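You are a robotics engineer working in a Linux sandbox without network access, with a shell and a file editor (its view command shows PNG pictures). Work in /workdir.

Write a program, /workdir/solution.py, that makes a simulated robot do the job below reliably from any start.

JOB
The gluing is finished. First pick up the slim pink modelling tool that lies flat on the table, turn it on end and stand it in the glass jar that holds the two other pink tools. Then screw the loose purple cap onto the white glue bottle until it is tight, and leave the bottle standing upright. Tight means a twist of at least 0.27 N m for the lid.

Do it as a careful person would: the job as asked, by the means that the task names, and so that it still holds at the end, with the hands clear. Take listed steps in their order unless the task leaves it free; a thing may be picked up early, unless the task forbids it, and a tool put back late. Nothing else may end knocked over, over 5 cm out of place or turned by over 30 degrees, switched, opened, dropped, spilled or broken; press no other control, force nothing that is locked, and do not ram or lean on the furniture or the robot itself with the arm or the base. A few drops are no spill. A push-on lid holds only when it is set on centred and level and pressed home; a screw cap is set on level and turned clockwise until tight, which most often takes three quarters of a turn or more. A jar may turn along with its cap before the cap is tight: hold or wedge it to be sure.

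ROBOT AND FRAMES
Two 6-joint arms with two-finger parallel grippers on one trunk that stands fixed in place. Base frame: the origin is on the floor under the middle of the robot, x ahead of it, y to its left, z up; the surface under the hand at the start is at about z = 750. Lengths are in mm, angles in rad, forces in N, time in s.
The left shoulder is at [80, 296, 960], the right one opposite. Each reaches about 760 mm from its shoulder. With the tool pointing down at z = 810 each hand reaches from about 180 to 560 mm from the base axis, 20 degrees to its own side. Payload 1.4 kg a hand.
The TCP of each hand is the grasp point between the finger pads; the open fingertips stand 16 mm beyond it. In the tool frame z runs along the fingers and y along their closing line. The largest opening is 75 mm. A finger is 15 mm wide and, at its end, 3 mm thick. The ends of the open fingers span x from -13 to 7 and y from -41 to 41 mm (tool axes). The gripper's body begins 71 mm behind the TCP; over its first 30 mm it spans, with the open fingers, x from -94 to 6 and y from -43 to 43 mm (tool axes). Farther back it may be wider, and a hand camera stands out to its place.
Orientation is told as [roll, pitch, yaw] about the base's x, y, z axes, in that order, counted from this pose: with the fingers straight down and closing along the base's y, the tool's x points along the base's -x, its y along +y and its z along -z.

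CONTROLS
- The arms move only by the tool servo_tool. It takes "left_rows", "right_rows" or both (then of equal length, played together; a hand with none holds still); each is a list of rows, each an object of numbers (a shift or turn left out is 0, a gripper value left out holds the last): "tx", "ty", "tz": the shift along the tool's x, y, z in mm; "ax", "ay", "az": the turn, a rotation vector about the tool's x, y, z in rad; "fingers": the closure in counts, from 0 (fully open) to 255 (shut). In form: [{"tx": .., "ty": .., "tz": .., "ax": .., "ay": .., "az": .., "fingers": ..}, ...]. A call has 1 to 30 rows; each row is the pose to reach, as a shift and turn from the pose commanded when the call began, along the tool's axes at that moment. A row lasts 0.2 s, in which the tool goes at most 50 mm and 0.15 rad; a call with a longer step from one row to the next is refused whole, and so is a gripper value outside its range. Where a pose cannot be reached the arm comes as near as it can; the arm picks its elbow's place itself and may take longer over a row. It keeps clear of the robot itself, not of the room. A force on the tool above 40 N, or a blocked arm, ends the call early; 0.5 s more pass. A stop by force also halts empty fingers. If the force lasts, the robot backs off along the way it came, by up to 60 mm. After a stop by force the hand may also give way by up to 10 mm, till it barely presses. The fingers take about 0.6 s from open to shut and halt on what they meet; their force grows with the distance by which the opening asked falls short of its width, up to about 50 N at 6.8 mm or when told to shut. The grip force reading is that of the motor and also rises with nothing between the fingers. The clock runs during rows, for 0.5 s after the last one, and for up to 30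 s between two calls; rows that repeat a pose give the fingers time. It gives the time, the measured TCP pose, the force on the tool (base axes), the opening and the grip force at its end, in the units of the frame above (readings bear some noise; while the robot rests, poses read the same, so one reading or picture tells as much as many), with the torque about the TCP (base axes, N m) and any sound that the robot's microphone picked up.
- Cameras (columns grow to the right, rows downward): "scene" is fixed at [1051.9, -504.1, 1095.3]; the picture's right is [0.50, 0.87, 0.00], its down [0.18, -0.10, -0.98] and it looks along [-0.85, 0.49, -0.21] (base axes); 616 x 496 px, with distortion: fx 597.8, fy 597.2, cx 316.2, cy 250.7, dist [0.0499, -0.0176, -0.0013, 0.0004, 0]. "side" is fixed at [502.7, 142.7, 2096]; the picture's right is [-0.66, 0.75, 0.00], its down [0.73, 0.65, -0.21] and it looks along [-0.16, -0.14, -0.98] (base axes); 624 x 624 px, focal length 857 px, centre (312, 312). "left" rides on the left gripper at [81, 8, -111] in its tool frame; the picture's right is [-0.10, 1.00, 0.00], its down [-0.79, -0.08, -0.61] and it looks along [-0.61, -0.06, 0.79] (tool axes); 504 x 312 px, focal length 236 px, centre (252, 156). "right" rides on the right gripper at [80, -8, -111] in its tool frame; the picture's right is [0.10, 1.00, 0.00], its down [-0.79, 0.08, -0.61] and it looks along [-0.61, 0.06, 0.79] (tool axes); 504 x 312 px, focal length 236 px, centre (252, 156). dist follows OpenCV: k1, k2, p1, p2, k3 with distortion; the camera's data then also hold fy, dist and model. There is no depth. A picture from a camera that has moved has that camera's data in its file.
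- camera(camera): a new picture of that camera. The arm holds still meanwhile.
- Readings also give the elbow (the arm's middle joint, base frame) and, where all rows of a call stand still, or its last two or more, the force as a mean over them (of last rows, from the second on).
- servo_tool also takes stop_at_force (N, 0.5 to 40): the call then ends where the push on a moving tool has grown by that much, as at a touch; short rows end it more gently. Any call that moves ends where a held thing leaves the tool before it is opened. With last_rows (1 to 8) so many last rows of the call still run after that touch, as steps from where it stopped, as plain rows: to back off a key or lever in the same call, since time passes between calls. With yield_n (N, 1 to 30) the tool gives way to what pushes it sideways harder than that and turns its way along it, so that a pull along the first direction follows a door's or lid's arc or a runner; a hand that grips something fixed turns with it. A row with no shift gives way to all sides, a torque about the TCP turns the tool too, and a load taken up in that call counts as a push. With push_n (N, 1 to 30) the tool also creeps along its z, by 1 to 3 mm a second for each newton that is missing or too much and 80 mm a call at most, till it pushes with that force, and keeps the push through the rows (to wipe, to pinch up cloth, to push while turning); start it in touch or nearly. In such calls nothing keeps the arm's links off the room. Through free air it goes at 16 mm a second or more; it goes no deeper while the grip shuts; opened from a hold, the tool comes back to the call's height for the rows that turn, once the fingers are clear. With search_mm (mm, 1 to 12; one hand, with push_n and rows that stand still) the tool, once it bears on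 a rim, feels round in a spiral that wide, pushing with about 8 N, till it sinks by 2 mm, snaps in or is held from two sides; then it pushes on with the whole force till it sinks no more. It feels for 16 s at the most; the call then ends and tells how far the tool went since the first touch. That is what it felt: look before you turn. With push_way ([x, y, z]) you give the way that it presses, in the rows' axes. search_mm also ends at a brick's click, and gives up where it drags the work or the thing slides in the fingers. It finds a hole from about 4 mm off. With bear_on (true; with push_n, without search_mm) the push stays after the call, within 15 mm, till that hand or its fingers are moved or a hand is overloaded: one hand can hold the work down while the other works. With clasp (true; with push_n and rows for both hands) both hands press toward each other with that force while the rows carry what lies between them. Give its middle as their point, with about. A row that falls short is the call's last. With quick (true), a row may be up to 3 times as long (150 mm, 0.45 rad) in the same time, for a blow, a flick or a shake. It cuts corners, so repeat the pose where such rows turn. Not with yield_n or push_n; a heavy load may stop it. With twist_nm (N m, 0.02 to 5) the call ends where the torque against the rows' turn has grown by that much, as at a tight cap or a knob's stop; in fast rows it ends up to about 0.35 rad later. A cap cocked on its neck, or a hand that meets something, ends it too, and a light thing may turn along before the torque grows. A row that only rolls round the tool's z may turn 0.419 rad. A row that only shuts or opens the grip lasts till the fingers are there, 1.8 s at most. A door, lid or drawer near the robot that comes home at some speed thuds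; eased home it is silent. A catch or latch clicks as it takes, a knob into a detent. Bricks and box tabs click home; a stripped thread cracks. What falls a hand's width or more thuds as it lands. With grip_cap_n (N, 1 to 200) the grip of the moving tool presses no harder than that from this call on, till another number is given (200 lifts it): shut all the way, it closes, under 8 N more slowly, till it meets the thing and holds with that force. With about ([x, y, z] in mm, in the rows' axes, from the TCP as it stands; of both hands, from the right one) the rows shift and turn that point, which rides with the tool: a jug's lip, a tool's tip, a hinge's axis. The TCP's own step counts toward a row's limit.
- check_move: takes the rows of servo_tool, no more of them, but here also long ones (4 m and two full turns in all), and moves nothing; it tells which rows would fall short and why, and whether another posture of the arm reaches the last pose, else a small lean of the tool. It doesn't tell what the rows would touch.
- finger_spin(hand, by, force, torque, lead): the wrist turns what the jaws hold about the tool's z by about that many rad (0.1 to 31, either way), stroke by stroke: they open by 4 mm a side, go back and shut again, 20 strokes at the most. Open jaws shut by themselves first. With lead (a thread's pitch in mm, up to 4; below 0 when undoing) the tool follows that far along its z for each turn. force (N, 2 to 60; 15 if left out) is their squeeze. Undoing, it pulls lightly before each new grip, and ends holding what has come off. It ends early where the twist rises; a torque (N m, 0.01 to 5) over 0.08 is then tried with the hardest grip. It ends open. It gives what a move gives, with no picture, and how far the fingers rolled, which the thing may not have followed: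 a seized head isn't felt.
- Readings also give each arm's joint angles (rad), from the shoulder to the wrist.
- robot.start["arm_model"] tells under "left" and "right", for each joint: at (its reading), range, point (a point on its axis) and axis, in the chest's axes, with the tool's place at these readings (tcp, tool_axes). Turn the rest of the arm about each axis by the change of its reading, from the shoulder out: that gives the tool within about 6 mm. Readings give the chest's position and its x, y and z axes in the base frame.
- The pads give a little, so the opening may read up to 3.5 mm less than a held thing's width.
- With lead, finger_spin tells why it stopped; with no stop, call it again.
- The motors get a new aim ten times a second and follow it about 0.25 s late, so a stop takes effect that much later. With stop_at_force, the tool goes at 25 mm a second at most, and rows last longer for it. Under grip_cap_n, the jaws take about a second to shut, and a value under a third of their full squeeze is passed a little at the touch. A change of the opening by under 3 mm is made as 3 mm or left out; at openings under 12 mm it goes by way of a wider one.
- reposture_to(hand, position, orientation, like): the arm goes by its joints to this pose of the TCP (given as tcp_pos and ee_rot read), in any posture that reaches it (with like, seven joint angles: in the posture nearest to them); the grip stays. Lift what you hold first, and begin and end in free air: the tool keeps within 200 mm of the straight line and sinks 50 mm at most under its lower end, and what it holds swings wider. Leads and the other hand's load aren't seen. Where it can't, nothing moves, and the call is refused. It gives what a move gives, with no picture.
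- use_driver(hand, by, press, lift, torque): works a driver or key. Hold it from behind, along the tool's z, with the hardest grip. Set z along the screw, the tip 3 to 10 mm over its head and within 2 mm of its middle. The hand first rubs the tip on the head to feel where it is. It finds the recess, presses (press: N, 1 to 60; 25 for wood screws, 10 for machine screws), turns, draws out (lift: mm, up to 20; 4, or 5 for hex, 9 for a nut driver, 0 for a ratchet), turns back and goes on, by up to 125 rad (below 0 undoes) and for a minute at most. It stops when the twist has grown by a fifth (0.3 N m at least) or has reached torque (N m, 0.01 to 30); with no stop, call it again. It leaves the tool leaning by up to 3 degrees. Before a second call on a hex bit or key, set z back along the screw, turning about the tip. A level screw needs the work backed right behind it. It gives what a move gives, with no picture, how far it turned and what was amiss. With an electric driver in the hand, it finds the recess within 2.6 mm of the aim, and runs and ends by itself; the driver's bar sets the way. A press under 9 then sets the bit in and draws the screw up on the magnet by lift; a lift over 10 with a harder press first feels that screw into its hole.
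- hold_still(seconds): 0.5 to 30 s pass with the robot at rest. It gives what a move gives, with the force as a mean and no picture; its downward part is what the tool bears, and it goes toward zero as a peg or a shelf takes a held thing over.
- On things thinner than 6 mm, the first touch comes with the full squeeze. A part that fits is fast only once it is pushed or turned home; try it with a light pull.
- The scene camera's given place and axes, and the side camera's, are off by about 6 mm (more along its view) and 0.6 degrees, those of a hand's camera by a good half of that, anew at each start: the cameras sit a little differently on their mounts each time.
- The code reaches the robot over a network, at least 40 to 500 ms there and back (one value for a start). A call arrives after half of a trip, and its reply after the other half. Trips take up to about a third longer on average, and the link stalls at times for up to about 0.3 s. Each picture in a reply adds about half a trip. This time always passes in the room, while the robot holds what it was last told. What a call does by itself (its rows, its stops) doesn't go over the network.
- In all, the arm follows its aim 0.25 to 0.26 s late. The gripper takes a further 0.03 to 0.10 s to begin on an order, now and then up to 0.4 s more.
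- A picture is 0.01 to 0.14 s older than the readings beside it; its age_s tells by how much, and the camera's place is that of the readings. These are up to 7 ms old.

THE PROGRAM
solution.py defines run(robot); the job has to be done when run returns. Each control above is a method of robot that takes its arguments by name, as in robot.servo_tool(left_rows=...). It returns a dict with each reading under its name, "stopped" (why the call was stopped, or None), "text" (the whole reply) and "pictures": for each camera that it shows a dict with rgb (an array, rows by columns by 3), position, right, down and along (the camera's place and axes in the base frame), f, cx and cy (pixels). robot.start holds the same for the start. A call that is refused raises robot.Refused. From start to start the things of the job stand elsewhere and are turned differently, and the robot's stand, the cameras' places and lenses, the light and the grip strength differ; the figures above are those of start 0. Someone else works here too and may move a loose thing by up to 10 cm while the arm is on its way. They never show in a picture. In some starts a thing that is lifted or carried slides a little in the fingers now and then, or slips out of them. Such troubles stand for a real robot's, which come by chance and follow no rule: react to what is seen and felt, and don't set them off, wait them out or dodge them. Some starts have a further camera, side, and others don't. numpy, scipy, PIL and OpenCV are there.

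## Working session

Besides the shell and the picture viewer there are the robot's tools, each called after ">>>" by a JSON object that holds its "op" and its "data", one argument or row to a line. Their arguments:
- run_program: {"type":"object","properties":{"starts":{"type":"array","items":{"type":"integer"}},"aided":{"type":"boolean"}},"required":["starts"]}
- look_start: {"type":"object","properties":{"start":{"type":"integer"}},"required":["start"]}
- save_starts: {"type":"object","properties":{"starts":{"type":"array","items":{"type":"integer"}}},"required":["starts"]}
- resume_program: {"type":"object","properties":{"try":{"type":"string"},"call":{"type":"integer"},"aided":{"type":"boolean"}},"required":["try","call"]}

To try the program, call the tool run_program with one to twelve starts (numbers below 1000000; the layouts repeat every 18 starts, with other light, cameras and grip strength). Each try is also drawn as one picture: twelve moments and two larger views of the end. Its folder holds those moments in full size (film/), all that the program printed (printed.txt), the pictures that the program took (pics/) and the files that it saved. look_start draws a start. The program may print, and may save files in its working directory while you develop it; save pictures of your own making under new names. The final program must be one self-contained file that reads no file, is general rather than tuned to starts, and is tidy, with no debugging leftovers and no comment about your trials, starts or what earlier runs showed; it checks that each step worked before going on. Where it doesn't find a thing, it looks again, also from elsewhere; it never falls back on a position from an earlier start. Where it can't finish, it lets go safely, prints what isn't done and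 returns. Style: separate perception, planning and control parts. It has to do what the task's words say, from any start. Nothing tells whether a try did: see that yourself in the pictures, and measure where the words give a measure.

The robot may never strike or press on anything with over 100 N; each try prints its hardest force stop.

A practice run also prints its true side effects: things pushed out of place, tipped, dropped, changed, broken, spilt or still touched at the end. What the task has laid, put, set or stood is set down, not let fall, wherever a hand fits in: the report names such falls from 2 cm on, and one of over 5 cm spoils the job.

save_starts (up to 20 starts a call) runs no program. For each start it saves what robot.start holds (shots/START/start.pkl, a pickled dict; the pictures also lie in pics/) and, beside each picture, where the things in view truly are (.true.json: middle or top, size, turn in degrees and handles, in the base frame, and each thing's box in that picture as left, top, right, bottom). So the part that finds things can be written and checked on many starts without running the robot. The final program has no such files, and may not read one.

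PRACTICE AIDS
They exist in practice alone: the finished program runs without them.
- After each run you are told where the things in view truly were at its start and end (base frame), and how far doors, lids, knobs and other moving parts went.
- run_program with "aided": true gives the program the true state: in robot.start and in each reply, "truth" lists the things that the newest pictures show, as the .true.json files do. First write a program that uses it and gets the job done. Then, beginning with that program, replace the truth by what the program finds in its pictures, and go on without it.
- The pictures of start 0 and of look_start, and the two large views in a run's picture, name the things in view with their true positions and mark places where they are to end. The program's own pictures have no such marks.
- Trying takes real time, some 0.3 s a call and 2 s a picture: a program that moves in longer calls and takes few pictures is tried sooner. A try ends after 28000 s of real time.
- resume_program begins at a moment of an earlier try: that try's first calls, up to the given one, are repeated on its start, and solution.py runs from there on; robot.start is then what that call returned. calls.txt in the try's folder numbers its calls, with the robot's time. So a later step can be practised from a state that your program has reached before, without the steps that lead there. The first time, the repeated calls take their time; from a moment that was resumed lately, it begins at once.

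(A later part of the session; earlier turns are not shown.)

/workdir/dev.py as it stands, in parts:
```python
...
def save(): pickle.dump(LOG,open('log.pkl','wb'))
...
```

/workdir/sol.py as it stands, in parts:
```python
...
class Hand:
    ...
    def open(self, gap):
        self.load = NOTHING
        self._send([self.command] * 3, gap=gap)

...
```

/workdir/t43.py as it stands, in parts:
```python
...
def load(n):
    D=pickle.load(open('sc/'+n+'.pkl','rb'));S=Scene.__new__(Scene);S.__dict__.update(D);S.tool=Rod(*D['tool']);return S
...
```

View /workdir/v/a.png

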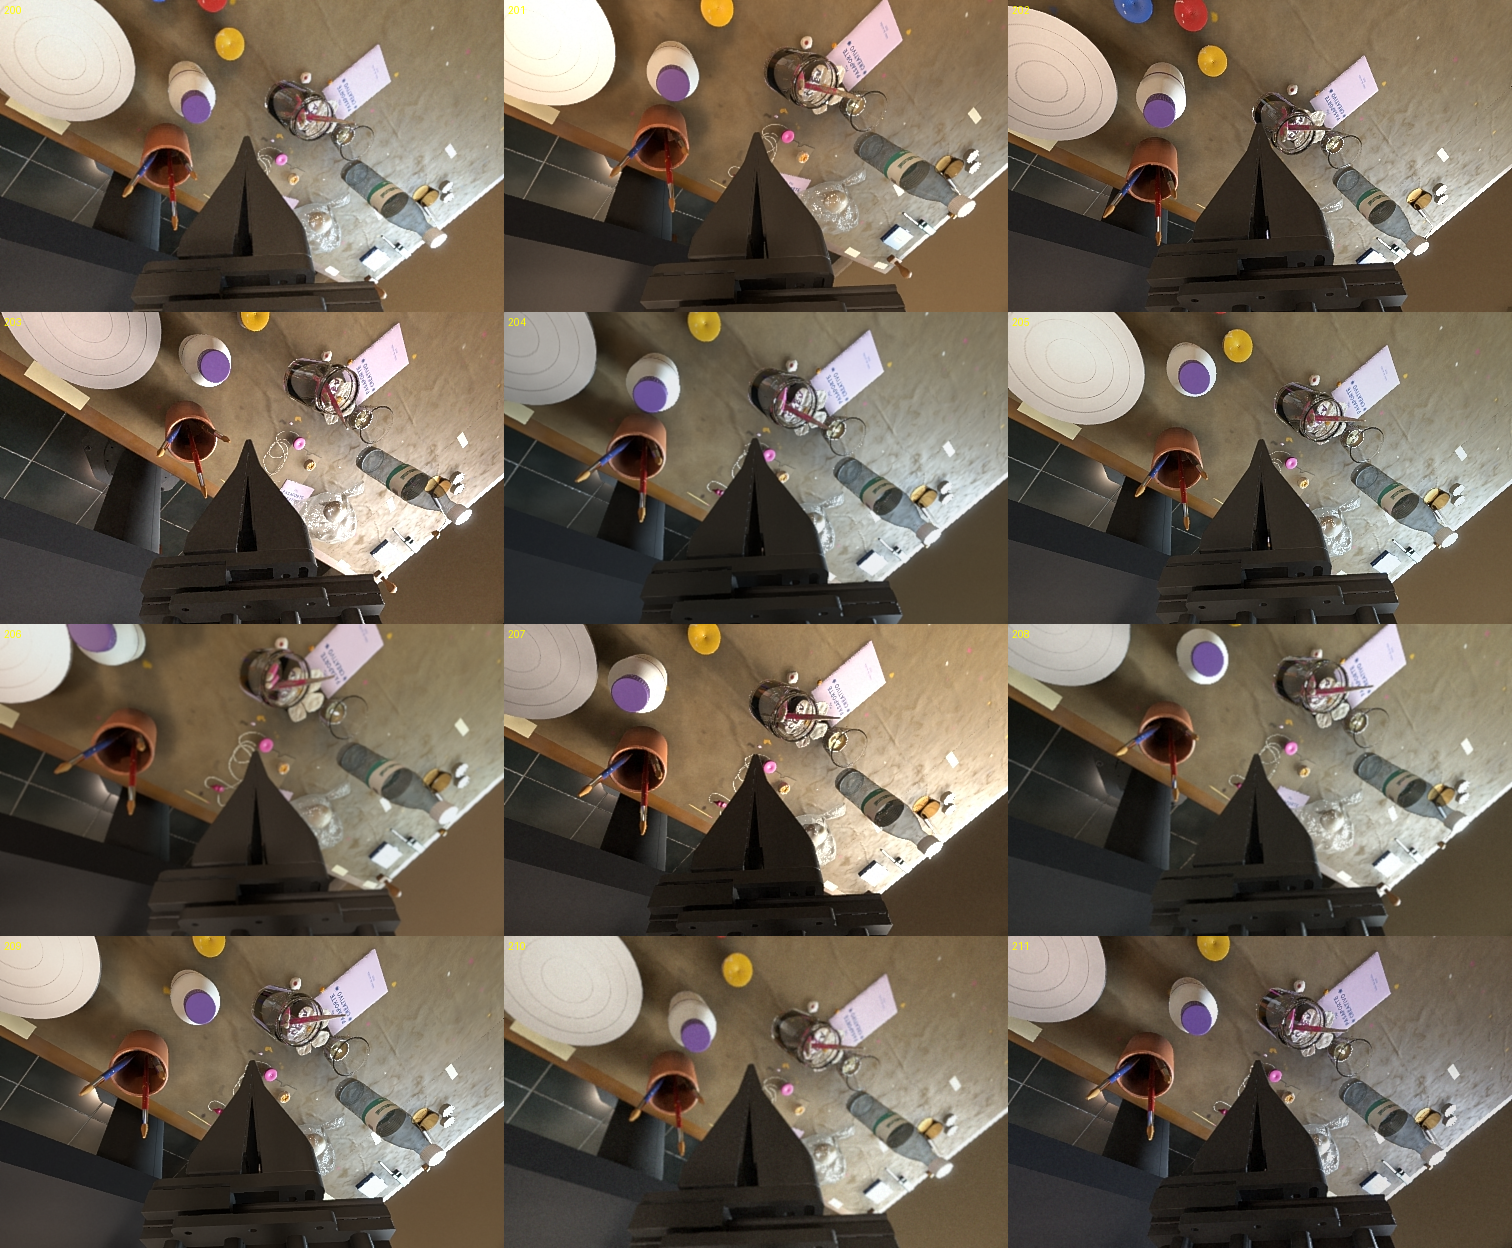

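```bash
cd /workdir && python3 - <<'EOF'
import glob,re,json
from PIL import Image,ImageDraw
rows=[]
for s in (201,202,206,210):
    d=f'/workdir/runs/032_start{s}'
    fs=sorted([f for f in glob.glob(d+'/pics/*.png') if not f.split('/')[-1].startswith('000')],key=lambda f:int(f.split('/')[-1].split('_')[0]))
    seq=''.join('L' if 'left' in f else 'R' for f in fs)
    starts=[m.start() for m in re.finditer('R{16}L{16}',seq)]
    print(s,re.sub('R{16}L{16}',' [S] ',seq))
    for st in starts[1:]:
        rows.append((s,fs[st-1],fs[st+20]))
M=Image.new('RGB',(336*4,208*((len(rows)+1)//2)))
for i,(s,a,b) in enumerate(rows):
    for j,f in enumerate((a,b)):
        c=Image.open(f).convert('RGB').resize((336,208));ImageDraw.Draw(c).text((4,4),f"{s} {f.split('/')[-1]}",fill=(255,255,0))
        M.paste(c,(336*(2*(i%2)+j),208*(i//2)))
M.save('/workdir/v/a.png')
EOF
```

```text
201  [S] RR [S] RRRRLLL [S] LLLLLLLLLR [S] LLR [S] LL [S] 
202  [S] RRRRLLL [S] LLLLLLLLLR [S] LL [S] 
206  [S] RR [S] RRRRLLL [S] LLLLLLLLL [S] LLR [S] LL [S] 
210  [S] RRRRLLL [S] LLLLLLLLLR [S] LL [S] 
```

View /workdir/v/a.png

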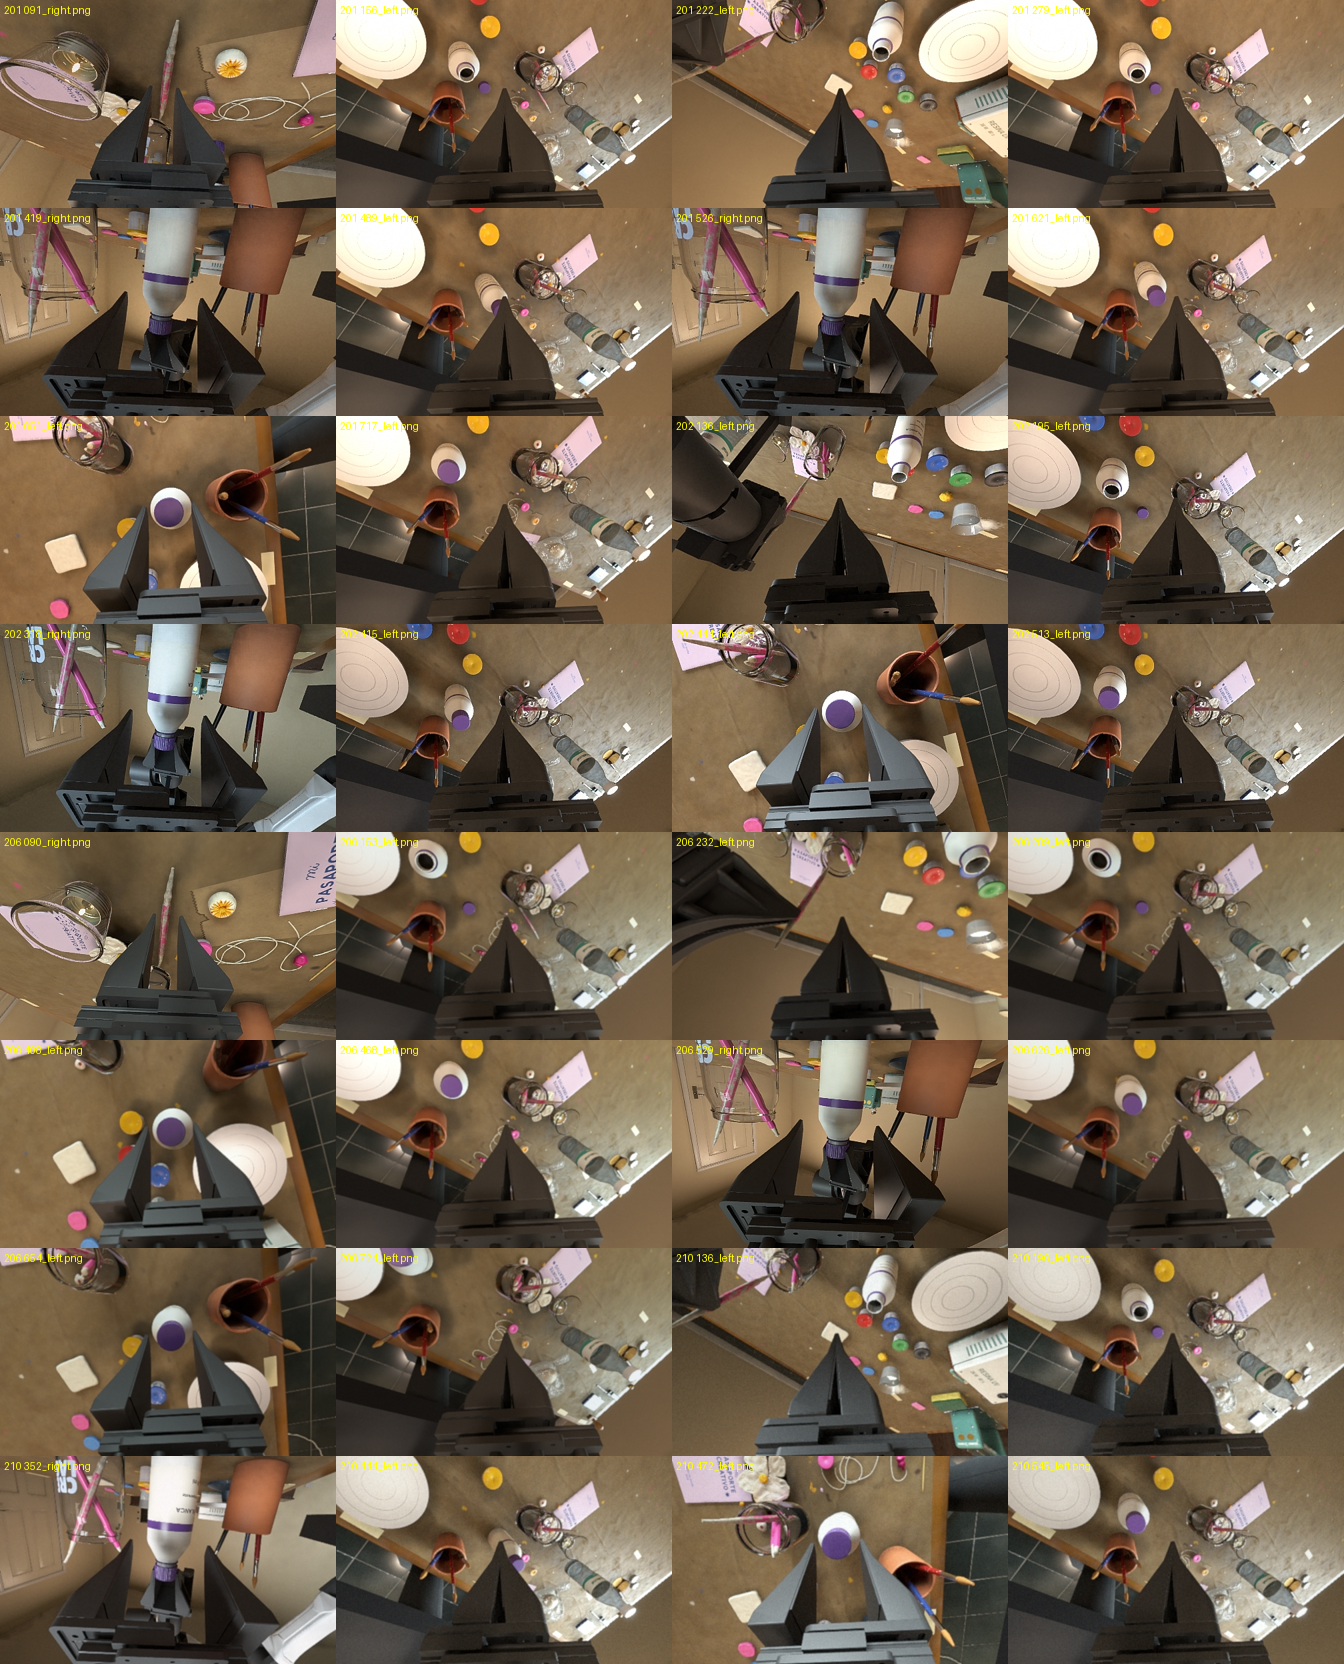

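```bash
cd /workdir && ls runs/032_start201/pics/*.png | sed 's/.*\///' | tr '\n' ' ' | cut -c 1400-2400; echo; awk '{d=$2-p; p=$2; printf "%s:%.1f%s ", $1, d, ($4=="camera"?"C":"")}' runs/032_start201/calls.txt | tr ' ' '\n' | sed -n '365,425p' | tr '\n' ' '; echo; cat runs/032_start201/pics/419_right.json | head -c 900
```

```text
left.png 293_left.png 295_left.png 298_left.png 300_left.png 302_left.png 308_left.png 310_left.png 330_left.png 350_left.png 353_left.png 365_left.png 378_left.png 385_left.png 391_left.png 419_right.png 446_right.png 449_right.png 451_right.png 453_right.png 455_right.png 457_right.png 459_right.png 461_right.png 463_right.png 465_right.png 467_right.png 469_right.png 471_right.png 473_right.png 475_right.png 477_right.png 481_left.png 483_left.png 485_left.png 487_left.png 489_left.png 491_left.png 493_left.png 495_left.png 497_left.png 499_left.png 501_left.png 503_left.png 505_left.png 508_left.png 510_left.png 512_left.png 516_left.png 518_left.png 526_right.png 579_right.png 581_right.png 583_right.png 585_right.png 587_right.png 589_right.png 591_right.png 593_right.png 595_right.png 597_right.png 599_right.png 601_right.png 603_right.png 605_right.png 607_right.png 609_right.png 612_left.png 614_left.png 617_left.png 619_left.png 621_left.png 623_left.png 625_left.png 627_left.

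365:1.2 366:1.2 367:1.2 368:1.2 369:1.2 370:1.8 371:5.9 372:3.4 373:0.3C 374:1.6 375:3.2 376:1.2 377:1.2 378:1.2 379:2.2 380:2.2 381:2.2 382:2.2 383:2.2 384:2.2 385:2.2 386:2.2 387:2.2 388:2.2 389:2.2 390:1.6 391:2.5 392:1.4 393:1.6 394:4.8 395:6.6 396:3.2 397:6.4 398:2.7 399:0.2C 400:2.8 401:0.3C 402:3.3 403:0.3C 404:3.4 405:0.3C 406:2.7 407:0.3C 408:3.0 409:0.2C 410:3.1 411:0.3C 412:3.2 413:0.3C 414:2.5 415:0.3C 416:3.0 417:0.3C 418:2.7 419:0.3C 420:2.8 421:0.3C 422:3.2 423:0.3C 424:3.1 425:0.3C 
{"position": [366.9, -99.3, 834.3], "right": [-0.9193, 0.3738, -0.1232], "down": [-0.2435, -0.294, 0.9243], "along": [0.3092, 0.8797, 0.3612], "f": 235.6, "cx": 252.0, "cy": 156.0, "age_s": 0.117}
```

```bash
cd /workdir && cat > solution.py <<'EOF'
def run(robot):
    s = robot.start
    print(s.get("stopped"))
    for k in ("left_tcp_pos","left_ee_rot","left_wrist_force","left_torque","left_finger_gap","left_finger_force","right_finger_gap","right_finger_force","right_torque","right_wrist_force"):
        print(k, s.get(k))
    print(s["text"][:300])
    robot.camera(camera="left"); robot.camera(camera="right")
EOF
```

```text
(no output)
```

>>> {"op": "resume_program", "data": {
  "try": "032_start201",
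  "call": 390,
  "aided": true
}}

```text
start 201: the program ran to its end; ended at 851 s after 2 calls; force stops 0; side effects: glue was pushed out of place; glue is still touched; picture: runs/033_start201/film.png
truly, at the start (base frame, mm): spoon modelling tool middle [501.0, -103.0, 754.0], turned 78.0 degrees; tool jar top [540.0, 11.0, 756.0], turned 111.0 degrees; glue bottle middle [448.0, 157.0, 826.0], turned 158.0 degrees; paint brush middle [341.0, 144.0, 837.0], turned 90.0 degrees; paint brush middle [376.0, 115.0, 837.0], turned 90.0 degrees; paint brush middle [334.0, 100.0, 838.0], turned 91.0 degrees; banding wheel plate middle [385.0, 285.0, 800.0], turned to -0.0 degrees (shut 0.0, open 360.0); brush cup middle [350.0, 120.0, 795.0], turned 90.0 degrees; banding wheel middle [385.0, 285.0, 770.0], turned 90.0 degrees; clear plastic bag middle [402.0, -282.0, 770.0]; white clay ball middle [397.0, -306.0, 772.0]; blue paint pot lid middle [522.0, 262.0, 779.0], turned 90.0 degrees; lid middle [545.0, -260.0, 969.0], turned 130.0 degrees; lid middle [420.0, 60.0, 759.0], turned 90.0 degrees; blue paint pot middle [522.0, 262.0, 765.0], turned 90.0 degrees; yellow paint pot lid middle [535.0, 150.0, 779.0], turned 90.0 degrees
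truly, at the end (base frame, mm): spoon modelling tool middle [541.0, -8.0, 835.0], turned 147.0 degrees; tool jar top [540.0, 11.0, 756.0], turned 111.0 degrees; glue bottle middle [444.0, 73.0, 827.0], turned 154.0 degrees; lid middle [443.0, 72.0, 898.0], turned 64.0 degrees; paint brush middle [376.0, 115.0, 837.0], turned 90.0 degrees; ball modelling tool middle [535.0, 10.0, 824.0], turned 124.0 degrees; cone modelling tool middle [542.0, 21.0, 825.0], turned 138.0 degrees; brush cup middle [350.0, 120.0, 795.0], turned 90.0 degrees; paint brush middle [334.0, 100.0, 838.0], turned 91.0 degrees; glass tool jar middle [540.0, 11.0, 809.0], turned 111.0 degrees; paint brush middle [341.0, 144.0, 837.0], turned 90.0 degrees; yellow paint pot lid middle [535.0, 150.0, 779.0], turned 90.0 degrees; yellow paint pot middle [535.0, 150.0, 765.0], turned 90.0 degrees; short white cord middle [417.0, -55.0, 751.0]; white cord middle [405.0, -67.0, 751.0]; small paint pot lid middle [454.0, -79.0, 760.0], turned 90.0 degrees
truly, parts that move: banding wheel plate turns from 0 (shut) to 360 (open) degrees: -0 at the start, -0 to -0 on the way, -0 at the end; resin lamp button slides from 0 (shut) to 2 (open) mm: -0 at the start, -0 to -0 on the way, -0 at the end; resin lamp drawer slides from 0 (shut) to 100 (open) mm: 0 at the start, 0 to 0 on the way, 0 at the end; pink booklet cover turns from 0 (shut) to 178 (open) degrees: -0 at the start, -0 to -0 on the way, -0 at the end
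None
left_tcp_pos [451.1, 83.3, 880.4]
left_ee_rot [-0.026, 0.452, 0.874]
left_wrist_force [3.3, 0.9, 8.8]
left_torque [-0.18, 0.2, 0.04]
left_finger_gap 41.8
left_finger_force 4.9
right_finger_gap 53.4
right_finger_force 51.5
right_torque [0.05, 0.03, 0.06]
right_wrist_force [2.8, 1.5, -0.5]
time: 850.1
left_tcp_pos: [451.1, 83.3, 880.4]
left_ee_rot: [-0.026, 0.452, 0.874]
left_wrist_force: [3.3, 0.9, 8.8]
left_mean force: [0.05, 1.64, 9.94]
left_torque: [-0.18, 0.2, 0.04]
left_finger_gap: 41.8
left_finger_force: 4.9
left_joint angles: [0.271, 0.977, 0.0, 0.93, 1.407, 1.15, 1.115]
left_
```

>>> {"op": "resume_program", "data": {
  "try": "032_start201",
  "call": 391,
  "aided": true
}}

```text
start 201: the program ran to its end; ended at 854 s after 2 calls; force stops 0; side effects: glue was pushed out of place; glue is still touched; picture: runs/034_start201/film.png
truly, at the start (base frame, mm): spoon modelling tool middle [501.0, -103.0, 754.0], turned 78.0 degrees; tool jar top [540.0, 11.0, 756.0], turned 111.0 degrees; glue bottle middle [448.0, 157.0, 826.0], turned 158.0 degrees; paint brush middle [341.0, 144.0, 837.0], turned 90.0 degrees; paint brush middle [376.0, 115.0, 837.0], turned 90.0 degrees; paint brush middle [334.0, 100.0, 838.0], turned 91.0 degrees; banding wheel plate middle [385.0, 285.0, 800.0], turned to -0.0 degrees (shut 0.0, open 360.0); brush cup middle [350.0, 120.0, 795.0], turned 90.0 degrees; banding wheel middle [385.0, 285.0, 770.0], turned 90.0 degrees; clear plastic bag middle [402.0, -282.0, 770.0]; white clay ball middle [397.0, -306.0, 772.0]; blue paint pot lid middle [522.0, 262.0, 779.0], turned 90.0 degrees; lid middle [545.0, -260.0, 969.0], turned 130.0 degrees; lid middle [420.0, 60.0, 759.0], turned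 90.0 degrees; blue paint pot middle [522.0, 262.0, 765.0], turned 90.0 degrees; yellow paint pot lid middle [535.0, 150.0, 779.0], turned 90.0 degrees
truly, at the end (base frame, mm): spoon modelling tool middle [541.0, -8.0, 835.0], turned 147.0 degrees; tool jar top [540.0, 11.0, 756.0], turned 111.0 degrees; glue bottle middle [444.0, 73.0, 827.0], turned 154.0 degrees; lid middle [443.0, 72.0, 898.0], turned 64.0 degrees; paint brush middle [376.0, 115.0, 837.0], turned 90.0 degrees; ball modelling tool middle [535.0, 10.0, 824.0], turned 124.0 degrees; cone modelling tool middle [542.0, 21.0, 825.0], turned 138.0 degrees; brush cup middle [350.0, 120.0, 795.0], turned 90.0 degrees; paint brush middle [334.0, 100.0, 838.0], turned 91.0 degrees; glass tool jar middle [540.0, 11.0, 809.0], turned 111.0 degrees; paint brush middle [341.0, 144.0, 837.0], turned 90.0 degrees; yellow paint pot lid middle [535.0, 150.0, 779.0], turned 90.0 degrees; yellow paint pot middle [535.0, 150.0, 765.0], turned 90.0 degrees; short white cord middle [417.0, -55.0, 751.0]; white cord middle [405.0, -67.0, 751.0]; small paint pot lid middle [454.0, -79.0, 760.0], turned 90.0 degrees
truly, parts that move: banding wheel plate turns from 0 (shut) to 360 (open) degrees: -0 at the start, -0 to -0 on the way, -0 at the end
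stopped in row 8 (left hand): the held thing left the tool; the commanded pose is now the measured one
left_tcp_pos [446.2, 82.8, 885.3]
left_ee_rot [-0.038, 0.457, 1.148]
left_wrist_force [0.2, 0.0, 0.2]
left_torque [0.02, 0.03, 0.01]
left_finger_gap 41.0
left_finger_force 0.2
right_finger_gap 53.4
right_finger_force 51.5
right_torque [0.02, 0.03, -0.03]
right_wrist_force [-0.1, 0.2, 0.4]
time: 852.6
left_tcp_pos: [446.2, 82.8, 885.3]
left_ee_rot: [-0.038, 0.457, 1.148]
left_wrist_force: [0.2, 0.0, 0.2]
left_torque: [0.02, 0.03, 0.01]
left_finger_gap: 41.0
left_finger_force: 0.2
left_joint angles: [0.255, 0.75, 0.0, 1.318, 1.114, 1.114, 1.403]
left_elbow: [254.2, 248.9, 1153.0]
right
```

```bash
cd /workdir && cp final_032.py solution.py
```

```text
(no output)
```

```bash
cd /workdir && cat > turned.py <<'EOF'
"""cap's true turn on the bottle = set-on yaw - end yaw, from the hand camera poses and the run report"""
import glob,re,json,sys,numpy as np
def yaw(f):
    j=json.load(open(f[:-4]+'.json'));r=np.array(j['right']);d=np.array(j['down']);a=np.array(j['along'])
    y=1.0*r-0.08*d-0.06*a          # the tool's y axis
    return np.degrees(np.arctan2(y[1],y[0]))
def T(run,s,b0,b1,l1):
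    d=f'/workdir/runs/{run}_start{s}'
    fs=sorted([f for f in glob.glob(d+'/pics/*.png') if not f.split('/')[-1].startswith('000')],key=lambda f:int(f.split('/')[-1].split('_')[0]))
    seq=''.join('L' if 'left' in f else 'R' for f in fs)
    i=[m.end() for m in re.finditer('R{16}L{16}(?=L{5})',seq)][-1]
    return (90+yaw(fs[i+2])-yaw(fs[i+1])-l1+b1-b0)%360
if __name__=='__main__':
  for run,rows in {'031':[(114,167,164,38),(115,-178,179,36),(119,18,16,178),(120,-79,-88,144),(121,138,138,-174),(122,-124,-126,27),(124,-35,-37,175),(125,157,153,26),(126,96,93,-175)],
   '032':[(200,92,89,48),(201,158,153,31),(202,-121,-119,47),(203,6,2,33),(204,167,166,37),(205,-178,174,32),(206,177,175,-169),(207,142,137,38),(208,-123,-126,35),(209,18,19,179),(210,-79,-83,37),(211,138,136,-175)]}.items():
    print(run,[(r[0],round(T(run,*r))) for r in rows])
EOF
python3 turned.py
```

```text
031 [(114, 264), (115, 265), (119, 265), (120, 267), (121, 264), (122, 272), (124, 263), (125, 265), (126, 267)]
032 [(200, 254), (201, 264), (202, 259), (203, 268), (204, 267), (205, 265), (206, 267), (207, 268), (208, 268), (209, 267), (210, 259), (211, 263)]
```

```bash
cd /workdir && for s in 200 202 210; do echo == $s; awk '{d=$2-p; p=$2; printf "%s:%.1f%s ", $1, d, ($4=="camera"?"C":"")}' runs/032_start$s/calls.txt | tr ' ' '\n' | sed -n '175,345p' | tr '\n' ' '; echo; done | cut -c1-1700
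```

```text
== 200
175:0.2C 176:3.0 177:0.2C 178:2.7 179:0.2C 180:3.0 181:0.2C 182:4.2 183:33.5 184:1.1 185:0.3C 186:2.0 187:0.1C 188:1.2 189:1.1 190:1.1 191:1.1 192:1.1 193:2.7 194:1.5 195:1.1 196:3.1 197:3.2 198:12.8 199:3.7 200:0.2C 201:2.2 202:1.1 203:1.3 204:1.1 205:1.5 206:1.5 207:2.5 208:1.3 209:1.3 210:1.3 211:1.5 212:2.9 213:6.7 214:0.2C 215:1.3 216:1.1 217:0.2C 218:2.1 219:1.3 220:1.2 221:1.0 222:1.1 223:2.3 224:3.1 225:5.3 226:3.1 227:1.6 228:4.9 229:0.2C 230:1.4 231:1.1 232:1.1 233:1.1 234:2.3 235:3.1 236:5.3 237:3.1 238:1.4 239:4.9 240:0.3C 241:17.3 242:5.7 243:0.1C 244:1.4 245:0.2C 246:2.2 247:1.1 248:1.0 249:1.1 250:1.1 251:2.1 252:1.9 253:1.3 254:2.0 255:1.2 256:2.0 257:2.1 258:2.1 259:1.1 260:1.2 261:1.1 262:1.1 263:1.5 264:1.2 265:1.5 266:5.6 267:3.3 268:0.2C 269:2.2 270:1.1 271:3.1 272:1.0 273:2.1 274:2.1 275:2.1 276:2.1 277:1.3 278:2.1 279:1.3 280:1.4 281:1.2 282:2.1 283:1.3 284:1.7 285:3.5 286:1.1 287:2.1 288:2.1 289:2.0 290:1.3 291:1.3 292:2.1 293:2.1 294:2.2 295:2.0 296:2.2 297:2.0 298:1.5 299:3.7 300:1.2 301:2.1 302:1.4 303:4.8 304:6.2 305:1.9 306:1.3 307:2.1 308:1.1 309:1.1 310:2.1 311:2.1 312:2.1 313:1.0 314:1.3 315:1.2 316:1.3 317:1.5 318:1.4 319:1.5 320:1.3 321:1.2 322:1.6 323:2.4 324:5.8 325:2.3 326:0.1C 327:2.6 328:0.2C 329:3.1 330:0.2C 331:3.2 332:0.1C 333:2.6 334:0.2C 335:2.7 336:0.2C 337:2.8 338:0.2C 339:3.0 340:0.2C 341:2.4 342:0.2C 343:2.7 344:0.2C 345:2.6 
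== 202
175:0.1C 176:2.5 177:0.1C 178:2.9 179:0.2C 180:2.8 181:0.2C 182:2.6 183:0.2C 184:2.8 185:0.2C 186:3.9 187:32.8 188:0.1C 189:1.9 190:0.1C 191:1.1 192:2.6 193:1.3 194:1.0 195:1.0 196:1.0 197:3.1 198:3.2 199:11.8 200:3.4 201:0.1C 202:2.2 203:1.0 204:1.2 205:1.0 206:1.4 207:1.3 208:1.2 209:1.2 210:2.4 211:2.4 212:2.5 213:1.2 214:1.2 215:1.3 216:1.4 217:3.1 218:6.7 219:0.1C 220:1.3 221:0.1C 222:2.1 223:1.0 224:1.1 225:1.0 226:1.0 227:2.2 228:3.1 229:5.2 230:3.0 231:1.4 232:4.9 233:0.1C 234:1.2 235:1.0 236:2.4 237:3.1 238:5.2 239:3.1 240:1.4 241:4.8 242:0.1C 243:17.7 244:5.4 245:0.1C 246:1.3 247:0.1C 248:2.3 249:1.0 250:1.0 251:1.0 252:2.1 253:1.8 254:1.0 255:2.0 256:1.1 257:2.0 258:1.0 259:1.0 260:2.1 261:1.0 262:2.0 263:1.0 264:1.1 265:2.0 266:2.0 267:1.0 268:1.0 269:1.3 270:1.0 271:1.0 272:1.0 273:1.5 274:1.2 275:6.6 276:3.2 277:0.2C 278:1.9 279:3.0 280:2.0 281:1.3 282:1.2 283:1.2 284:1.3 285:1.2 286:2.0 287:2.0 288:1.3 289:2.0 290:2.0 291:1.4 292:3.5 293:1.0 294:1.0 295:2.1 296:1.2 297:2.0 298:1.2 299:2.1 300:2.0 301:2.0 302:2.0 303:2.0 304:2.1 305:2.0 306:1.4 307:3.6 308:1.0 309:2.1 310:1.2 311:4.7 312:7.0 313:1.8 314:1.2 315:2.1 316:2.0 317:1.0 318:1.0 319:1.1 320:2.0 321:2.1 322:1.6 323:1.3 324:1.4 325:2.2 326:3.9 327:2.4 328:0.1C 329:2.5 330:0.1C 331:3.1 332:0.1C 333:3.1 334:0.1C 335:2.6 336:0.1C 337:2.7 338:0.1C 339:2.7 340:0.1C 341:2.9 342:0.1C 343:2.3 344:0.1C 345:2.7 
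== 210
175:2.5 176:0.1C 177:2.5 178:0.0C 179:2.9 180:0.1C 181:2.9 182:0.1C 183:2.7 184:0.0C 185:2.9 186:0.1C 187:3.9 188:29.7 189:0.1C 190:2.1 191:0.1C 192:1.0 193:1.0 194:1.1 195:1.0 196:1.0 197:2.8 198:1.4 199:1.4 200:1.0 201:1.0 202:3.0 203:3.2 204:13.5 205:3.2 206:0.1C 207:2.2 208:1.0 209:1.0 210:1.0 211:1.0 212:1.4 213:1.2 214:1.2 215:2.4 216:2.3 217:2.4 218:2.4 219:2.4 220:2.4 221:2.4 222:2.4 223:2.5 224:2.4 225:2.4 226:2.4 227:2.5 228:2.4 229:2.4 230:2.4 231:2.4 232:1.3 233:1.2 234:1.2 235:1.4 236:2.9 237:4.8 238:1.0 239:1.0 240:1.0 241:1.0 242:0.1C 243:1.3 244:1.0 245:0.1C 246:2.1 247:1.0 248:2.2 249:3.0 250:5.2 251:3.0 252:1.4 253:4.9 254:0.1C 255:1.2 256:1.0 257:1.0 258:1.0 259:1.0 260:2.3 261:3.0 262:5.2 263:3.0 264:1.4 265:4.8 266:0.1C 267:14.9 268:4.0 269:0.1C 270:1.3 271:0.1C 272:2.1 273:1.0 274:1.0 275:1.0 276:1.0 277:2.0 278:2.0 279:1.1 280:1.0 281:1.0 282:2.0 283:1.0 284:1.0 285:1.0 286:2.0 287:2.0 288:2.1 289:1.0 290:2.0 291:1.0 292:1.0 293:1.0 294:1.0 295:2.0 296:2.0 297:1.0 298:1.0 299:1.0 300:1.2 301:1.0 302:1.1 303:1.0 304:1.0 305:1.2 306:1.2 307:5.4 308:3.2 309:0.1C 310:1.3 311:3.0 312:2.0 313:2.0 314:2.1 315:2.0 316:2.0 317:2.0 318:2.0 319:1.4 320:2.8 321:1.0 322:2.0 323:2.0 324:2.1 325:2.0 326:2.0 327:2.0 328:2.0 329:1.4 330:2.8 331:1.0 332:2.0 333:2.1 334:2.0 335:2.0 336:2.0 337:2.0 338:2.0 339:1.4 340:3.1 341:1.0 342:2.0 343:1.4 344:4.7 345:6.1 
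```

```bash
cd /workdir && python3 - <<'EOF'
import glob,re
for f in sorted(glob.glob('runs/0[23][0-9]_start*/full.txt')):
    if int(f[5:8])<27: continue
    T=[tuple(map(float,x.split('/'))) for l in open(f) if ' tw ' in l for x in l.split(' tw ')[1].split()]
    if T:
        m=[(a+b)/2 for a,b in T]
        print(f[5:-9],len(m),' '.join('%d'%round(100*x) for x in m))
EOF
```

```text
Traceback (most recent call last):
  File "<stdin>", line 4, in <module>
ValueError: could not convert string to float: 'glu[445,62,827]y157t0'
```

```bash
cd /workdir && python3 - <<'EOF'
import glob,re
for f in sorted(glob.glob('runs/0[23][0-9]_start*/full.txt')):
    if int(f[5:8])<27: continue
    S=[[(float(a)+float(b))/2 for a,b in re.findall(r'(-?\d\.\d\d)/(-?\d\.\d\d)',l)] for l in open(f) if ' tw ' in l]
    if S: print(f[5:-9].replace('_start',' '),' | '.join(' '.join('%d'%round(100*x) for x in m) for m in S))
EOF
grep -n "tw " runs/027_start8/full.txt | head -3
```

```text
027 21 4 6 4 6 3 4 1 9 4 6 | 3 6 11 18 20 27 34 42 44 48
027 22 2 0 0 6 1 2 4 5 1 4 | 2 6 11 16 22 30 35 38 44 52
027 23 1 3 8 5 0 0 | 3 4 6 4 8 15 | 19 28 35 43 44 46 | 30 48 | 42 70
027 25 -1 2 5 4 4 2 4 4 4 3 | 2 6 12 19 22 26 32 37 46 47
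027 26 4 2 0 2 4 4 6 4 2 3 | 2 8 13 19 25 30 34 38 40 34 | 36 45 50
027 28 2 4 2 6 4 5 | 2 3 2 4 5 12 | 18 22 28 34 41 46 | 40 46 74
027 33 6 3 2 2 1 2 | 3 6 5 3 6 12 | 20 24 30 36 43 44 | 44 62
027 8 2 0 4 2 6 8 7 8 8 6 | 2 8 10 18 20 28 36 38 46 42 | 33 45 51
029 100 2 -1 2 0 2 2 | 3 0 5 7 8 14 | 15 26 33 36 44 48
029 101 2 1 3 6 4 6 | 2 4 4 5 8 14 | 17 20 24 34 39 43 | 39 48
029 102 2 1 2 1 4 3 | -1 6 3 6 8 12 | 16 23 32 34 40 48
029 103 2 3 0 6 6 2 2 8 4 4 | 5 6 10 17 20 28 33 35 42 48
029 104 1 6 8 5 6 6 | 4 2 7 11 16 21 | 26 30 36 44 46 49
029 105 6 3 5 6 4 6 | 3 4 6 6 8 14 | 19 26 30 36 42 45 | 44 50
029 106 1 4 -1 -2 2 3 | 2 4 0 6 9 12 | 17 23 29 32 40 48
029 107 3 2 6 4 4 4 3 10 8 8 | 4 9 16 20 28 30 35 41 48
029 108 2 6 5 5 8 4 2 3 2 3 | 3 8 12 16 23 30 33 38 45 48
029 109 1 0 3 6 4 2 5 4 8 3 | 3 6 14 16 26 31 36 40 46 48
029 112 3 -1 2 2 3 2 3 2 1 4 | 2 4 11 20 22 29 34 40 46 50
029 113 2 6 2 3 2 -4 | 6 5 2 1 8 12 | 20 28 33 39 46 47
030 105 3 5 3 6 3 5 5 2 4 4 | -1 5 10 18 22 27 34 37 45 49
030 110 -5 0 -2 4 3 2 4 4 4 4 | 5 8 12 16 20 24 34 38 40 44 | 38 46 54
030 111 4 4 5 6 5 9 4 6 4 9 | 4 11 12 19 22 30 32 41 46 50
030 115 0 1 2 4 2 1 2 2 5 4 | 2 10 11 19 21 28 36 44 46 50
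030 116 0 1 2 2 3 2 5 3 5 5 | 4 6 8 16 20 24 34 38 46 50
030 117 -1 4 1 2 5 3 3 3 5 6 | 6 10 9 16 24 26 35 40 45 47
030 118 5 5 8 5 4 4 | 6 8 6 7 11 16 | 15 23 32 38 43 46
031 114 3 0 3 6 2 3 4 9 6 2 | 2 6 8 18 23 26 30 39 45 46
031 115 10 2 0 3 2 6 2 4 3 3 | 6 8 12 17 26 28 35 38 46 47
031 119 3 4 3 5 4 4 | 3 5 3 7 9 16 | 18 24 30 34 44 49
031 120 1 5 8 2 3 1 | 6 6 2 8 6 15 | 13 24 31 39 44 31 | 27 42 49
031 121 5 1 2 2 5 6 7 6 8 4 | 2 8 12 17 25 29 32 42 47
031 122 4 4 6 5 5 6 | 0 1 0 7 6 12 | 18 23 29 36 40 46 | 34 46
031 123 5 3 4 2 3 2 | 6 8 5 4 8 15 | 25 27 32 36 40 49
031 124 -2 0 2 0 2 4 | 1 4 5 2 8 14 | 19 23 28 34 41 48
031 125 2 0 3 1 0 6 3 3 3 2 | 4 6 13 22 26 29 34 41 46 50
031 126 2 1 3 6 3 2 0 2 2 3 | 2 4 12 16 23 31 36 40 44 48
33:294 tw 0.06/-0.02 0.02/-0.01 0.06/0.02 0.05/-0.00 0.06/0.05 0.09/0.07 0.12/0.02 0.11/0.04 0.14/0.03 0.11/-0.00 glu[441,127,827]y174t0 lid[441,127,898]y72t0
34:313 tw 0.02/0.03 0.14/0.02 0.18/0.01 0.25/0.10 0.25/0.15 0.36/0.20 0.46/0.27 0.46/0.31 0.52/0.39 0.49/0.36 glu[443,127,827]y171t1 lid[442,127,898]y42t1
35:324 tw 0.37/0.29 0.52/0.38 0.57/0.45 glu[443,128,827]y169t0 lid[443,128,898]y36t1
```

```bash
cd /workdir && cat > solution.py <<'EOF'
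def run(robot):
    s = robot.start
    for k in ("left_wrist_force","left_torque","left_finger_gap","right_finger_gap","right_torque"):
        print(k, s.get(k))
    robot.camera(camera="left")
EOF
```

```text
(no output)
```

>>> {"op": "resume_program", "data": {
  "try": "032_start200",
  "call": 217,
  "aided": true
}}

```text
start 200: the program ran to its end; ended at 463 s after 1 calls; force stops 0; side effects: none; picture: runs/035_start200/film.png
truly, at the start (base frame, mm): spoon modelling tool middle [501.0, -103.0, 754.0], turned 78.0 degrees; tool jar top [540.0, 11.0, 756.0], turned 111.0 degrees; glue bottle middle [453.0, 155.0, 826.0], turned 92.0 degrees; paint brush middle [341.0, 144.0, 837.0], turned 90.0 degrees; paint brush middle [334.0, 101.0, 838.0], turned 91.0 degrees; paint brush middle [375.0, 116.0, 837.0], turned 90.0 degrees; brush cup middle [350.0, 120.0, 795.0], turned 90.0 degrees; banding wheel plate middle [385.0, 285.0, 800.0], turned to -0.0 degrees (shut 0.0, open 360.0); banding wheel middle [385.0, 285.0, 770.0], turned 90.0 degrees; clear plastic bag middle [402.0, -282.0, 770.0]; white clay ball middle [397.0, -306.0, 772.0]; lid middle [420.0, 60.0, 759.0], turned 90.0 degrees; lid middle [545.0, -260.0, 969.0], turned 130.0 degrees; toothpick middle [295.0, -35.0, 751.0], turned 88.0 degrees; blue paint pot lid middle [522.0, 262.0, 779.0], turned 90.0 degrees; yellow paint pot lid middle [535.0, 150.0, 779.0], turned 90.0 degrees
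truly, at the end (base frame, mm): spoon modelling tool middle [540.0, 2.0, 830.0], turned -22.0 degrees; tool jar top [540.0, 11.0, 756.0], turned 111.0 degrees; glue bottle middle [455.0, 155.0, 826.0], turned 92.0 degrees; lid middle [455.0, 155.0, 900.0], turned -44.0 degrees; paint brush middle [375.0, 116.0, 837.0], turned 90.0 degrees; paint brush middle [341.0, 144.0, 837.0], turned 90.0 degrees; paint brush middle [334.0, 101.0, 838.0], turned 91.0 degrees; yellow paint pot lid middle [535.0, 150.0, 779.0], turned 90.0 degrees; brush cup middle [350.0, 120.0, 795.0], turned 90.0 degrees; yellow paint pot middle [535.0, 150.0, 765.0], turned 90.0 degrees; red paint pot lid middle [562.0, 208.0, 779.0], turned 90.0 degrees; cone modelling tool middle [545.0, 23.0, 826.0], turned 133.0 degrees; banding wheel plate middle [385.0, 285.0, 800.0], turned to -0.0 degrees (shut 0.0, open 360.0); blue paint pot lid middle [522.0, 262.0, 779.0], turned 90.0 degrees; ball modelling tool middle [537.0, 14.0, 824.0], turned 123.0 degrees; red paint pot middle [562.0, 208.0, 765.0], turned 90.0 degrees
truly, parts that move: banding wheel plate turns from 0 (shut) to 360 (open) degrees: -0 at the start, -0 to -0 on the way, -0 at the end; resin lamp button slides from 0 (shut) to 2 (open) mm: -0 at the start, -0 to -0 on the way, -0 at the end; resin lamp drawer slides from 0 (shut) to 100 (open) mm: 0 at the start, 0 to 0 on the way, 0 at the end; pink booklet cover turns from 0 (shut) to 178 (open) degrees: -0 at the start, -0 to -0 on the way, -0 at the end
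left_wrist_force [8.0, -2.8, 0.6]
left_torque [0.01, 0.06, 0.05]
left_finger_gap 41.8
right_finger_gap 0.0
right_torque [0.01, -0.03, -0.03]
```

>>> {"op": "resume_program", "data": {
  "try": "032_start200",
  "call": 297,
  "aided": true
}}

```text
start 200: the program ran to its end; ended at 633 s after 1 calls; force stops 0; side effects: glue was pushed out of place; glue is still touched; glue/cap is still touched; picture: runs/036_start200/film.png
truly, at the start (base frame, mm): spoon modelling tool middle [501.0, -103.0, 754.0], turned 78.0 degrees; tool jar top [540.0, 11.0, 756.0], turned 111.0 degrees; glue bottle middle [453.0, 155.0, 826.0], turned 92.0 degrees; paint brush middle [341.0, 144.0, 837.0], turned 90.0 degrees; paint brush middle [334.0, 101.0, 838.0], turned 91.0 degrees; paint brush middle [375.0, 116.0, 837.0], turned 90.0 degrees; brush cup middle [350.0, 120.0, 795.0], turned 90.0 degrees; banding wheel plate middle [385.0, 285.0, 800.0], turned to -0.0 degrees (shut 0.0, open 360.0); banding wheel middle [385.0, 285.0, 770.0], turned 90.0 degrees; clear plastic bag middle [402.0, -282.0, 770.0]; white clay ball middle [397.0, -306.0, 772.0]; lid middle [420.0, 60.0, 759.0], turned 90.0 degrees; lid middle [545.0, -260.0, 969.0], turned 130.0 degrees; toothpick middle [295.0, -35.0, 751.0], turned 88.0 degrees; blue paint pot lid middle [522.0, 262.0, 779.0], turned 90.0 degrees; yellow paint pot lid middle [535.0, 150.0, 779.0], turned 90.0 degrees
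truly, at the end (base frame, mm): spoon modelling tool middle [540.0, 2.0, 830.0], turned -22.0 degrees; tool jar top [540.0, 11.0, 756.0], turned 111.0 degrees; glue bottle middle [448.0, 73.0, 827.0], turned 88.0 degrees; lid middle [447.0, 73.0, 898.0], turned 47.0 degrees; paint brush middle [375.0, 116.0, 837.0], turned 90.0 degrees; ball modelling tool middle [537.0, 14.0, 824.0], turned 123.0 degrees; cone modelling tool middle [545.0, 23.0, 826.0], turned 133.0 degrees; glass tool jar middle [540.0, 11.0, 809.0], turned 111.0 degrees; brush cup middle [350.0, 120.0, 795.0], turned 90.0 degrees; paint brush middle [334.0, 101.0, 838.0], turned 91.0 degrees; yellow paint pot lid middle [535.0, 150.0, 779.0], turned 90.0 degrees; paint brush middle [341.0, 144.0, 837.0], turned 90.0 degrees; yellow paint pot middle [535.0, 150.0, 765.0], turned 90.0 degrees; short white cord middle [417.0, -55.0, 751.0]; white cord middle [405.0, -67.0, 751.0]; small paint pot lid middle [454.0, -78.0, 760.0], turned 90.0 degrees
truly, parts that move: banding wheel plate turns from 0 (shut) to 360 (open) degrees: -0 at the start, -0 to -0 on the way, -0 at the end
left_wrist_force [-7.2, -0.1, 0.4]
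left_torque [-0.05, 0.08, 0.56]
left_finger_gap 28.4
right_finger_gap 52.9
right_torque [-0.05, -0.04, -0.41]
```

```bash
cd /workdir && cp final_032.py solution.py
```

```text
(no output)
```

```bash
cd /workdir; for f in runs/029_start*/full.txt runs/03[01]_start*/full.txt; do echo -n "$(echo $f | cut -c6-18) "; grep SURVEY $f | sed -E 's/^[0-9]+ SURVEY (None|\[[^]]*\]).* (True|False) ([0-9]+) .*/\1 \3/' | sed -E 's/\[[^]]*\]/lying/' | tr '\n' ';'; echo; done; cat rp.py
```

```text
029_start100/ lying 635;None 487;None 436;
029_start101/ lying 690;None 479;None 473;
029_start102/ lying 639;None 580;None 540;
029_start103/ lying 633;lying 649;lying 627;None 622;None 504;None 454;None 634;
029_start104/ lying 682;None 531;None 542;None 518;
029_start105/ lying 732;lying 757;None 549;None 521;None 572;
029_start106/ lying 421;lying 433;None 292;None 296;
029_start107/ lying 669;None 419;None 479;None 459;
029_start108/ lying 385;None 557;None 487;None 513;
029_start109/ lying 600;None 547;None 585;
029_start112/ lying 739;None 451;None 486;
029_start113/ lying 531;lying 638;None 552;None 460;
030_start105/ lying 735;lying 734;lying 736;None 642;None 479;
030_start110/ lying 774;None 552;None 577;
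030_start111/ lying 554;None 565;None 531;
030_start114/ lying 279;lying 270;lying 334;lying 277;lying 354;lying 328;lying 243;lying 310;lying 395;lying 330;
030_start115/ lying 778;None 639;None 710;
030_start116/ lying 607;None 562;None 565;
030_start117/ lying 644;None 476;None 485;
030_start118/ lying 525;None 367;None 371;
031_start114/ lying 292;None 288;None 316;
031_start115/ lying 782;None 774;None 766;
031_start119/ lying 681;None 493;None 483;
031_start120/ lying 689;None 559;None 584;
031_start121/ lying 374;None 382;None 363;
031_start122/ lying 593;None 391;None 427;
031_start123/ lying 716;None 675;None 662;
031_start124/ lying 709;None 590;None 556;
031_start125/ lying 782;None 675;None 671;
031_start126/ lying 392;None 397;None 417;
# development: rebuild views from a log
from sol import *
import pickle,sys,time
np.set_printoptions(precision=2,suppress=True,linewidth=170)
class Fake:
    def __init__(s,st): s.start=st
def replay(d,upto=None):
    Lg=pickle.load(open(d+'/log.pkl','rb'));f=Fake(Lg[0][2]);link=Link(f);H={n:Hand(link,n) for n in('left','right')};views=[]
    for n,(k,kw,r) in enumerate(Lg[1:upto],1):
        if k=='camera':
            if kw['camera'] not in H: continue
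            f.camera=lambda camera,r=r:r;v=H[kw['camera']].look();v.pic=r['pictures'][kw['camera']];v.n=n;v.truth=r.get('truth');views.append(v)
        else:
            link.readings.update(r)
            for nm,h in H.items():
                rows=kw.get(nm+'_rows')
                if k=='servo_tool' and not rows: continue
                if k!='servo_tool' and kw.get('hand')!=nm: continue
                q0=getattr(h,'qlast',None)
                if k!='servo_tool' or r['stopped'] or 'out of reach' in r['text'] or 'push_n' in kw: h.command=h.read_pose()
                else:
                    w=rows[-1];h.command=Pose(h.command.world([w.get(a,0) for a in('tx','ty','tz')]),h.command.R@turn([w.get(a,0) for a in('ax','ay','az')]))
                if q0 is not None: h.track=getattr(h,'track',[])+[(h.q,h.aim,q0)]
                h.qlast=h.q
    return H,views,Lg
def startno(d): return int(d.rstrip('/').split('start')[-1])
def loaded(d):
    H,V,Lg=replay(d);C=pickle.load(open(d+'/cal.pkl','rb'))
    for k in H: H[k].arm.params=C[k]
    for v in V: v.update()
    note_table_colour(V[:32]);tr={}
    for r in Lg:
        for t in r[2].get('truth',[]):
            n=t['name']
            if n=='lid' and t['size'][2]!=18: continue
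            tr.setdefault(n,np.array(t.get('centre',t.get('top'))))
    return H,V,Lg,tr
def withcal(d,upto=None):
    import os
    c='runs/017_start%d'%startno(d);c=d if os.path.exists(d+'/cal.pkl') else c;H,V,Lg=replay(d,upto);C=pickle.load(open(c+'/cal.pkl','rb'))
    for k in H: H[k].arm.params=C[k]
    for v in V: v.update()
    note_table_colour(V[:32]);return H,V,Lg,pickle.load(open(c+'/scene.pkl','rb'))
def crop(v,pts,centre,size=400,z=3,col=(0,255,0)):
    I=cv2.resize(v.rgb[...,::-1],None,fx=z,fy=z,interpolation=cv2.INTER_CUBIC);px=lambda p:tuple(int(x) for x in v.project(p)*z+(z-1)/2+.5)
    for p in pts: cv2.circle(I,px(p),1,col,-1)
    x0,y0=np.clip(np.array(px(centre))-size//2,0,[504*z-size,312*z-size]);return I[y0:y0+size,x0:x0+size]
def bottle_pts(m): return np.vstack([ring(m,9.8,20),ring(m-19*UP,14.3,24),ring(m-66*UP,27,32)])
def trace(d,a,b,name,local=(0,0,0)):
    Lg=pickle.load(open(d+'/log.pkl','rb'));H,V,_=replay(d,2);C=pickle.load(open(d+'/cal.pkl','rb'));h=H[name];h.arm.params=C[name]
    for n in range(a,b):
        k,kw,r=Lg[n]
        if k=='camera':
            print(n,'cam',[(t['name'][:4],t['centre'],t.get('yaw'),t.get('tilt')) for t in r.get('truth',[]) if t['name'] in('glue bottle','spoon modelling tool') or t['name']=='lid' and t['size'][2]==18]);continue
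        h.link.readings.update(r);print(n,len(kw.get(name+'_rows',[])),h.pose.world(local).round(1),h.gap,h.read('wrist_force'),h.read('torque'),r['stopped'] or '',r.get('sound') or '')
def scene_of(d,k=0):
    D=pickle.load(open(d+'/scenes.pkl','rb'))[k];S=Scene.__new__(Scene);S.__dict__.update(D);S.tool=D['tool'] and Rod(*D['tool']);return S
def arms_of(d):
    H,V,Lg=replay(d,2);C=pickle.load(open(d+'/cal.pkl','rb'))
    for k in H: H[k].arm.params=C[k]
    return H
def mapim(S,rods=(),z=3,box=(30,350,90,520)):
    h=S.heights();I=cv2.applyColorMap(((h-750)/240*255).clip(0,255).astype(np.uint8),cv2.COLORMAP_TURBO);I[(h<755)&S.bare]=(255,255,255);I=cv2.resize(I,None,fx=3,fy=3,interpolation=cv2.INTER_NEAREST)
    px=lambda p:(int((p[1]-MAP_Y[0])*.75+1.5),int((p[0]-MAP_X[0])*.75+1.5))
    for r,c in zip((S.tool,*rods),((255,0,255),(0,160,0),(255,0,0))):
        if r: cv2.line(I,px(r.at(-81)),px(r.at(81)),c,3)
    return I[box[0]:box[1],box[2]:box[3]]
```

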